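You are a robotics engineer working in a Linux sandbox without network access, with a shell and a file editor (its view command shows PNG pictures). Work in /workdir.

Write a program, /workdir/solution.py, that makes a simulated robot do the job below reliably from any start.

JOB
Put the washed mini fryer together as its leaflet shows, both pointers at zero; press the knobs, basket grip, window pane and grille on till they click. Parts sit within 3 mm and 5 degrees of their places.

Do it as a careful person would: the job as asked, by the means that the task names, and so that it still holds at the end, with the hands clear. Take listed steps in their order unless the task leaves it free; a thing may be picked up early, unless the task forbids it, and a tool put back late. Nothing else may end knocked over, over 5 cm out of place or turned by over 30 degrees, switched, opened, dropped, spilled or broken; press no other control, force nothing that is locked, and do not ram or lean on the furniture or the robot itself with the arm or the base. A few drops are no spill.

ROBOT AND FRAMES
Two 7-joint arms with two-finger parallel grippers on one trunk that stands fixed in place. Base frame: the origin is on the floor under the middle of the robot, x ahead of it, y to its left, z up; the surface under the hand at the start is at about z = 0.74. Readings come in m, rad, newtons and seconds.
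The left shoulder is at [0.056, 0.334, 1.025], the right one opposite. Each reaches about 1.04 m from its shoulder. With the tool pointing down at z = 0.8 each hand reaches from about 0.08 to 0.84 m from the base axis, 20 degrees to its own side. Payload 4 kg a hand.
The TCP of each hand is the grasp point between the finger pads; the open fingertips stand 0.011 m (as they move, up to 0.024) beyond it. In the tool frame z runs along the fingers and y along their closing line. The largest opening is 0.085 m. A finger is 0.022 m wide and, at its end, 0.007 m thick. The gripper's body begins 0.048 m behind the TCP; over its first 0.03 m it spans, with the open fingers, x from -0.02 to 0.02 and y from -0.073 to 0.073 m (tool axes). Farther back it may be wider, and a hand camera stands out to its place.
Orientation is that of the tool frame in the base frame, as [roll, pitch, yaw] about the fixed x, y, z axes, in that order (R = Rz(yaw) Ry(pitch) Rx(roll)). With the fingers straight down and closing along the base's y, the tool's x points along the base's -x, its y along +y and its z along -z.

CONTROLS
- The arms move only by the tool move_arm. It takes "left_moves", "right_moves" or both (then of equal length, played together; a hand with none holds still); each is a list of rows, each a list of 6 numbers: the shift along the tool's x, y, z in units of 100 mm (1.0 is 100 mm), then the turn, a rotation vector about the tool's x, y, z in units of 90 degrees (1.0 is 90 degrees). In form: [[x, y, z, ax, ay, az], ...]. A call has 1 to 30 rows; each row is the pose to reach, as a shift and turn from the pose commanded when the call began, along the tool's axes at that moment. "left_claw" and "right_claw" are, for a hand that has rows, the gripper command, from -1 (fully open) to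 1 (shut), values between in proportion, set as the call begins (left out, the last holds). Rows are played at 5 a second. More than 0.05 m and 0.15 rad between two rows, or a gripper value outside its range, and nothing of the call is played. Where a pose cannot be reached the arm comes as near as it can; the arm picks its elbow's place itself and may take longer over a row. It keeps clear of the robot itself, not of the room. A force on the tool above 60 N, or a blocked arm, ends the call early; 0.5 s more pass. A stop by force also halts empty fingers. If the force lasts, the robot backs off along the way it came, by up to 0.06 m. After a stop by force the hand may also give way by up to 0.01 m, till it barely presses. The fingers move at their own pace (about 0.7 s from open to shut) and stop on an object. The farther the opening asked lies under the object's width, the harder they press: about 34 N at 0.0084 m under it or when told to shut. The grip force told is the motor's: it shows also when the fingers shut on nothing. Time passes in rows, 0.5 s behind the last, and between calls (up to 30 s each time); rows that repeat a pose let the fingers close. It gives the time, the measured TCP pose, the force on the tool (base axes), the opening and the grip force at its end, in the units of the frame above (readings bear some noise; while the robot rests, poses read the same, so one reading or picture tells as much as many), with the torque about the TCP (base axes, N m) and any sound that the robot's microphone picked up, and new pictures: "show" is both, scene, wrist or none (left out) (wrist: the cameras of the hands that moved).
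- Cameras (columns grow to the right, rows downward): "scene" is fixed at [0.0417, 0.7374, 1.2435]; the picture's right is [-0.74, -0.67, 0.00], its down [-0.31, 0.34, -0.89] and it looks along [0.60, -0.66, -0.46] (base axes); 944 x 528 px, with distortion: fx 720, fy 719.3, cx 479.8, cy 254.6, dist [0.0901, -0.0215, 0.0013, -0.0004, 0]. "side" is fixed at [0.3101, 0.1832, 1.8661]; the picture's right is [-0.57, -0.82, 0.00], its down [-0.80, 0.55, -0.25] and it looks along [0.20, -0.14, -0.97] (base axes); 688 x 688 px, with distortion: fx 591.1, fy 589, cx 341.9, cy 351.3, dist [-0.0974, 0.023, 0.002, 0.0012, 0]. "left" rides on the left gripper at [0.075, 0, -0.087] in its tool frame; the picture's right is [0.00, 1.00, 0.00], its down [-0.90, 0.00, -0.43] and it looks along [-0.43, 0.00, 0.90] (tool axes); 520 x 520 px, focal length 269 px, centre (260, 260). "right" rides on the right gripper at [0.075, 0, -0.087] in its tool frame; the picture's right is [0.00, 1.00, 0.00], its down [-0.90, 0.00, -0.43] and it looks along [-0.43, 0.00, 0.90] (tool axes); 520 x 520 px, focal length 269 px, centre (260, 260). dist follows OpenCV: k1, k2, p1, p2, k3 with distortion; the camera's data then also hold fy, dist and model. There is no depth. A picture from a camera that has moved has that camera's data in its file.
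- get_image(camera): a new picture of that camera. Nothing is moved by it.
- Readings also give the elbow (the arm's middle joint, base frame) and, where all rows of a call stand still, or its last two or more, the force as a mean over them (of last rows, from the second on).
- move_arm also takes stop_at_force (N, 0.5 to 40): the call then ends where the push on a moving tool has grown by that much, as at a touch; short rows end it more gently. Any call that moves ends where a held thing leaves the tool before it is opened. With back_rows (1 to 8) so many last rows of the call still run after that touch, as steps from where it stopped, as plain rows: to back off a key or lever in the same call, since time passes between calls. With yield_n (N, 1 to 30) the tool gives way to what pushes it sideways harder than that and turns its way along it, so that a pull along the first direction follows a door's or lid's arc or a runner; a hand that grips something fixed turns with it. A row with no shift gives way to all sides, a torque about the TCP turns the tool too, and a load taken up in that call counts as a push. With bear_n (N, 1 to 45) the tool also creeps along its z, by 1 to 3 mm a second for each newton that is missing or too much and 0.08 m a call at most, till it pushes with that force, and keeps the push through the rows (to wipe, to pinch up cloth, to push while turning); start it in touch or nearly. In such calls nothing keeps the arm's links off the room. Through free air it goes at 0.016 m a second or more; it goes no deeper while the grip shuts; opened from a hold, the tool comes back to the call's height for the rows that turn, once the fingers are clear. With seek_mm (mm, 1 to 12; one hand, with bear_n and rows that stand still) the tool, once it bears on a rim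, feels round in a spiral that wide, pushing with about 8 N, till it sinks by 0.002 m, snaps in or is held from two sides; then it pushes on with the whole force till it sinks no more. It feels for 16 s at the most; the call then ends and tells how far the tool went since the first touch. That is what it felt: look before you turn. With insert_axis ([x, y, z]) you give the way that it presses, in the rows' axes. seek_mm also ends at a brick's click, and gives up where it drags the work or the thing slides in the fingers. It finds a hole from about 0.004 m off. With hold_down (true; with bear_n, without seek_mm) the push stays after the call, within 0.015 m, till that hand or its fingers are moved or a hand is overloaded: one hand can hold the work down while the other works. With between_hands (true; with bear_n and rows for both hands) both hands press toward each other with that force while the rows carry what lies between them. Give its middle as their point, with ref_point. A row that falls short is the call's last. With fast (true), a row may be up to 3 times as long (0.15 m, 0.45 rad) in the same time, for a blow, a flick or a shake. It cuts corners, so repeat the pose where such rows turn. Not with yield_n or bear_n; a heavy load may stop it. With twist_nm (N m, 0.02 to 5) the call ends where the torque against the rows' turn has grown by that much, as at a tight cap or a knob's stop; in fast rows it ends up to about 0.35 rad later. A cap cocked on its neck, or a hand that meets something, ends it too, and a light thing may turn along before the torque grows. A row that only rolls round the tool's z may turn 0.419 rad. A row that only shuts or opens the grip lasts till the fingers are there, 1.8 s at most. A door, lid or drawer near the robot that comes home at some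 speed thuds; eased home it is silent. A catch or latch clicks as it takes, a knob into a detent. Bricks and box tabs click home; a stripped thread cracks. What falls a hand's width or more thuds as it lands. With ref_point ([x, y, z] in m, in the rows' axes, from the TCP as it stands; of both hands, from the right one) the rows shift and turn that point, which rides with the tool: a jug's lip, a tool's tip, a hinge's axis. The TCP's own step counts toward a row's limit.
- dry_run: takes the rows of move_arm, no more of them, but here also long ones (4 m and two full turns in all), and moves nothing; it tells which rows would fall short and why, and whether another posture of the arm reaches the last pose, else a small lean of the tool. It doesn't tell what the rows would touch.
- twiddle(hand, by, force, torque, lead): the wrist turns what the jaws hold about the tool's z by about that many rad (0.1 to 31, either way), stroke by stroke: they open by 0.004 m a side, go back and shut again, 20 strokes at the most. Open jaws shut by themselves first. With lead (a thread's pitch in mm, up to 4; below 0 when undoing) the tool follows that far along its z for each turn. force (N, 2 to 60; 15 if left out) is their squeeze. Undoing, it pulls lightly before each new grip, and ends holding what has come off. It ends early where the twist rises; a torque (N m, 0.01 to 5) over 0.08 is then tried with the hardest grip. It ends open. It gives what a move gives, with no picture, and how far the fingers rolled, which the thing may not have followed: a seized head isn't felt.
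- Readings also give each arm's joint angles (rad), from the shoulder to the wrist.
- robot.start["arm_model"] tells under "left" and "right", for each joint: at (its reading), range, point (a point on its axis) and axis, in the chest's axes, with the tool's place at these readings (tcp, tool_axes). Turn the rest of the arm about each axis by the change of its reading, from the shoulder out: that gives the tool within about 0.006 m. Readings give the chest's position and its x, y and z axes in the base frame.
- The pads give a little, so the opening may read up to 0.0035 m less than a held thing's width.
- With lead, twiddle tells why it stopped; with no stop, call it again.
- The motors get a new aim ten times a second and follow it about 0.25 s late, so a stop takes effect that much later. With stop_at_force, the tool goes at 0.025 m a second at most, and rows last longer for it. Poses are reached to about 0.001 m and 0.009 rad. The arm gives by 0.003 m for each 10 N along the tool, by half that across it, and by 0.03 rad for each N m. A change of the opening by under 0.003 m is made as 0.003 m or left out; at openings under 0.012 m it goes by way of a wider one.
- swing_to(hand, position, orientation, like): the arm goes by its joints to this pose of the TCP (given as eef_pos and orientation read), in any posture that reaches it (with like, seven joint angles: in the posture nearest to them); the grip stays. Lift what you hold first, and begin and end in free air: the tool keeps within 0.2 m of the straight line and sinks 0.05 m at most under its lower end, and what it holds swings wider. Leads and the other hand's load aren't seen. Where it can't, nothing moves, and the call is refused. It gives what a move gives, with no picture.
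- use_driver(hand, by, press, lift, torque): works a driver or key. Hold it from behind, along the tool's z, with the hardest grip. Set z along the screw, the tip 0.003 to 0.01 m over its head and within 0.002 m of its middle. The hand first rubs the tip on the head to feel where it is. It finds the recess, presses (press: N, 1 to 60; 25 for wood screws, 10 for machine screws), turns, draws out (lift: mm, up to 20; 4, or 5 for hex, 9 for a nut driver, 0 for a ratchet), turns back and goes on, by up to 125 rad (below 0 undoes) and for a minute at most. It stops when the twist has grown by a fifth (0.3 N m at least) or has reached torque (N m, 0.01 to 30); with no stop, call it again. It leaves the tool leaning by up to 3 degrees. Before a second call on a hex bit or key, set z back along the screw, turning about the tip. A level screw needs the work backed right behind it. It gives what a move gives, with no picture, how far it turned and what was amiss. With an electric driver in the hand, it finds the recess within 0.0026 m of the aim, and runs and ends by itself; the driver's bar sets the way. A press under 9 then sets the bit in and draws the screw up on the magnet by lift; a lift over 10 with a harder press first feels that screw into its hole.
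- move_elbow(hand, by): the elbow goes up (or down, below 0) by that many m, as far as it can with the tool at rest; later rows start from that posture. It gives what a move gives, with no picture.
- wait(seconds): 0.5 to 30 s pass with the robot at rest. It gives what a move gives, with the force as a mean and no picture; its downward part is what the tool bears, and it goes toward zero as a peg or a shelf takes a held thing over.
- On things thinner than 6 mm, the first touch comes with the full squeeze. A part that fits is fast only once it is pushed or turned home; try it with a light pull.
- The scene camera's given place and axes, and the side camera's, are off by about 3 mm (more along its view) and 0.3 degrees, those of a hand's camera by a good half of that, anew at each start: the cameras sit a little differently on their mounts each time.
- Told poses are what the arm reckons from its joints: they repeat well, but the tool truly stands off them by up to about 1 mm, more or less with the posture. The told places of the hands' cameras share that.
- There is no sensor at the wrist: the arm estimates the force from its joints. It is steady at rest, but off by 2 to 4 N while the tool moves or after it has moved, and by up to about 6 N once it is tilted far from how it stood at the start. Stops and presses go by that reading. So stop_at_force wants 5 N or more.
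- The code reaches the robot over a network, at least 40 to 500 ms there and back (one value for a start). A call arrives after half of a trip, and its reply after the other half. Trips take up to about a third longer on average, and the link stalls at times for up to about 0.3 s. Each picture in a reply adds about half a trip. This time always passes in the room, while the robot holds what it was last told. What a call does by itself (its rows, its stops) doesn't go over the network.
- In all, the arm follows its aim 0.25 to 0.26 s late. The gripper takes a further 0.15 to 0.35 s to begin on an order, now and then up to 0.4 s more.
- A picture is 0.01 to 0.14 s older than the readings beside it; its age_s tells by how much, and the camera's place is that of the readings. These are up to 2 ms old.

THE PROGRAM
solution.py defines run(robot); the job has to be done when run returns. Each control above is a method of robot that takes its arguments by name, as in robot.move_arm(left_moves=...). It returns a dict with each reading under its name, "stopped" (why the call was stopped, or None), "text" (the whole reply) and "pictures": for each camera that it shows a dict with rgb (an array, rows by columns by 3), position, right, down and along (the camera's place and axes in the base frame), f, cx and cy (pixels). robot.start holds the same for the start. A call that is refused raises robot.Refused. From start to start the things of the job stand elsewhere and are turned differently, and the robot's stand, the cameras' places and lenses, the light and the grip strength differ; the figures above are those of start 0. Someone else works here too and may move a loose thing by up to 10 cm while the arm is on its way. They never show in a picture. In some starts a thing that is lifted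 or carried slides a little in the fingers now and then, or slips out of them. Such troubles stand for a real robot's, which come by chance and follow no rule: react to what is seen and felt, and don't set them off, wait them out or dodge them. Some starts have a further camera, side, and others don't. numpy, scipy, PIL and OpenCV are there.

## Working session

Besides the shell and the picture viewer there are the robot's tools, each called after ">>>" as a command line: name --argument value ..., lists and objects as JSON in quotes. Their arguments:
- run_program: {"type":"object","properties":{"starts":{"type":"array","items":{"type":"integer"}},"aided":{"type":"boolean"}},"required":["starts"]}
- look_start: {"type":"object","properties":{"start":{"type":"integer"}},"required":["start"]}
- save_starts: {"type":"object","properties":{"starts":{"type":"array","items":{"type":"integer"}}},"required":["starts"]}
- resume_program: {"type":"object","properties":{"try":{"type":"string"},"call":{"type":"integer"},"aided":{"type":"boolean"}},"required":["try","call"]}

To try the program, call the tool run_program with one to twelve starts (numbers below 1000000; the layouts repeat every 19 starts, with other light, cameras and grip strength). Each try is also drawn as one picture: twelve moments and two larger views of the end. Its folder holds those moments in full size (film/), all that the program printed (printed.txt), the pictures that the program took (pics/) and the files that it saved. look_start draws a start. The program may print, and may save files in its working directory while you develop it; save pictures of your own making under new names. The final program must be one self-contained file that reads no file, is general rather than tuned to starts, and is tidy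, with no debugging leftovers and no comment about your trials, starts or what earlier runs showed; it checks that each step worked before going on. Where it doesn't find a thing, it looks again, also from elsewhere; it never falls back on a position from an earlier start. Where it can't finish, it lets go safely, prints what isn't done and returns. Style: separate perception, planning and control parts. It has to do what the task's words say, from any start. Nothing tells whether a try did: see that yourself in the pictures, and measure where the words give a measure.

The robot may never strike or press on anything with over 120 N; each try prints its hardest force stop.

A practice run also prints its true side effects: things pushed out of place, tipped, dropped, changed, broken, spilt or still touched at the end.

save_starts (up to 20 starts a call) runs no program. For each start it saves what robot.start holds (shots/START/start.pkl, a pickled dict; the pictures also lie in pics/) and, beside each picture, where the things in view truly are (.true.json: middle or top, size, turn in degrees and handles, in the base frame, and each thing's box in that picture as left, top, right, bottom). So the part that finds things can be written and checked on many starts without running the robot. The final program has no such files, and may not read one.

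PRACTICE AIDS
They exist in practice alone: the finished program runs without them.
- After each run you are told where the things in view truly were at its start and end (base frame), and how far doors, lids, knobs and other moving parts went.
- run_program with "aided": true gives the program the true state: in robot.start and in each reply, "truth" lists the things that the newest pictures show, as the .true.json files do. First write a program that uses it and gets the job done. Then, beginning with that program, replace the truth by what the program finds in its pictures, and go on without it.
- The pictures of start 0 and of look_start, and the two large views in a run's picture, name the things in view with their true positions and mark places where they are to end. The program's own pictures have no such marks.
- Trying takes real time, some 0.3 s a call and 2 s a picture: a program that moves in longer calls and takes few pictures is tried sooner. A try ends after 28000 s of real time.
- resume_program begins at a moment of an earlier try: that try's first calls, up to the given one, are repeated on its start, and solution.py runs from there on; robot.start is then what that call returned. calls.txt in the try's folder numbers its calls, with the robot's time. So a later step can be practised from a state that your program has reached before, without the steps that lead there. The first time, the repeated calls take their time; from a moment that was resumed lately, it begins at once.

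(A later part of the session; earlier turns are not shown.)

View /workdir/v/a.png

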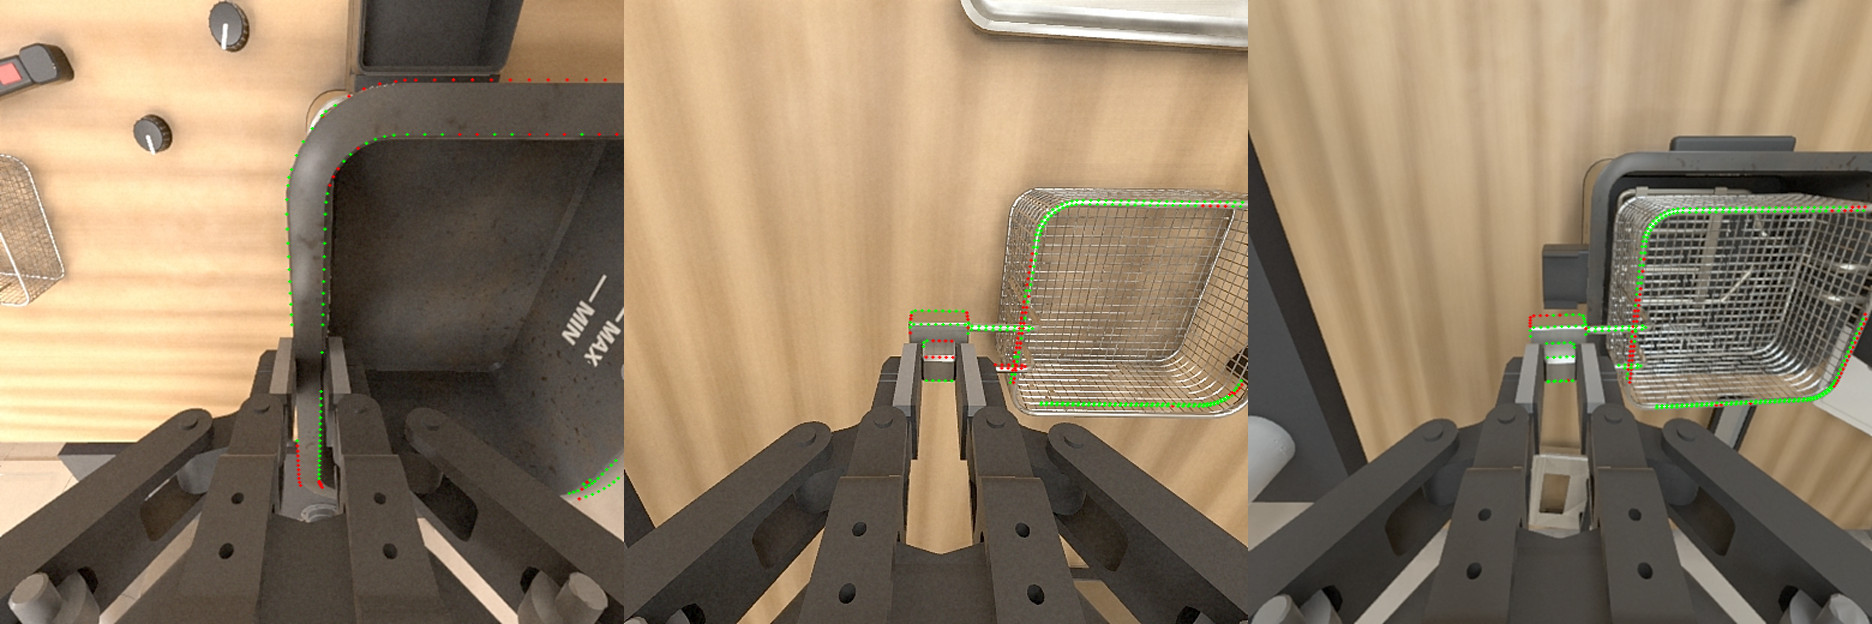

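```bash
cd /workdir/runs; grep -n -B4 -A3 "upper arm" 014_start31/log.txt | cut -c1-260; echo; grep -c "rake<" 01[24]*/log.txt | tr '\n' ' '; echo; grep -c "release<set_down" 01[24]*/log.txt | tr '\n' ' '; echo; grep -h "left the tool" 01[24]*/log.txt | cut -c1-250 | head -4; tail -3 014_start31/calls.txt | cut -c1-200
```

```text
48-  TAKE ('right',) spin -100 lean [ 5. 28.] w 0.052000000000000005 (0.4850 -0.2350 0.7400 y-10.0 t0.0) -> (0.6347 -0.0500 0.7800 y0.0 t0.0)
49-45 81 travel<take<take  r [0.5643, -0.2569, 0.926] n14 F[1.3, 0.6, 0.8] g74.9/0  
50-46 PIC r take<take<bring told-aim [0.9 1.8 0.5] true ([0.485, -0.235, 0.808], -10.0, 0) 
51-47 82 take<take<bring  r [0.5634, -0.2571, 0.9115] n3 F[1.5, 1.3, 2.5] g74.9/0  
52:48 85 lower<take<take {'stop_at_force': 7} r [0.5659, -0.257, 0.901] n14 F[0.6, 1.3, 2.3] g74.9/0 STOP  5 (right hand): the arm was blocked (upper arm on something outside); the commanded pose is now the measured one 
53-49 88 lower<take<take {'stop_at_force': 7} r [0.5643, -0.2566, 0.8665] n11 F[1.2, 0.0, 1.7] g74.9/0  
54-50 90 grip<take<take  r [0.5642, -0.2555, 0.8665] n1 F[-0.3, 0.7, 1.3] g52.0/32  
55-51 PIC r take<take<bring told-aim [0.6 3.5 3.9] true ([0.485, -0.234, 0.809], -9.0, 0) held (0.4867 -0.2328 0.7430 y-9.4 t0.7)

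012_start23/log.txt:0 012_start27/log.txt:0 012_start30/log.txt:0 012_start35/log.txt:4 014_start20/log.txt:0 014_start21/log.txt:0 014_start22/log.txt:4 014_start24/log.txt:0 014_start25/log.txt:0 014_start26/log.txt:4 014_start28/log.txt:0 014_start29/log.txt:4 014_start31/log.txt:0 014_start32/log.txt:4 014_start33/log.txt:8 014_start34/log.txt:0 
012_start23/log.txt:0 012_start27/log.txt:0 012_start30/log.txt:0 012_start35/log.txt:0 014_start20/log.txt:0 014_start21/log.txt:0 014_start22/log.txt:0 014_start24/log.txt:0 014_start25/log.txt:4 014_start26/log.txt:0 014_start28/log.txt:2 014_start29/log.txt:0 014_start31/log.txt:2 014_start32/log.txt:0 014_start33/log.txt:0 014_start34/log.txt:4 
89 184 convey<insert<bring  l [0.72, 0.0975, 0.9163] n12 F[-0.1, 1.3, -0.3] g0.0/23 STOP  5 (left hand): the held thing left the tool; the commanded pose is now the measured one 
31 69 convey<insert<bring  l [0.562, 0.1439, 0.9879] n13 F[-0.4, 1.4, 1.7] g0.0/28 r [0.5779, 0.0004, 0.9926] n13 F[-0.3, 1.7, -1.3] g10.8/34 STOP  7 (left hand): the held thing left the tool; the commanded pose is now the measured one 
117 215 lower<insert<bring {'stop_at_force': 7} l [0.4828, -0.0494, 0.9067] n22 F[-0.3, 0.5, 2.3] g0.0/25 STOP  21 (left hand): the held thing left the tool; the commanded pose is now the measured one 
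220 398 convey<insert<bring  l [0.6443, -0.0489, 0.9312] n16 F[0.5, -0.2, -0.6] g26.8/0 STOP  16 (left hand): the held thing left the tool; the commanded pose is now the measured one 
219 394.0 s move_arm
220 397.8 s move_arm
221 399.1 s move_arm
```

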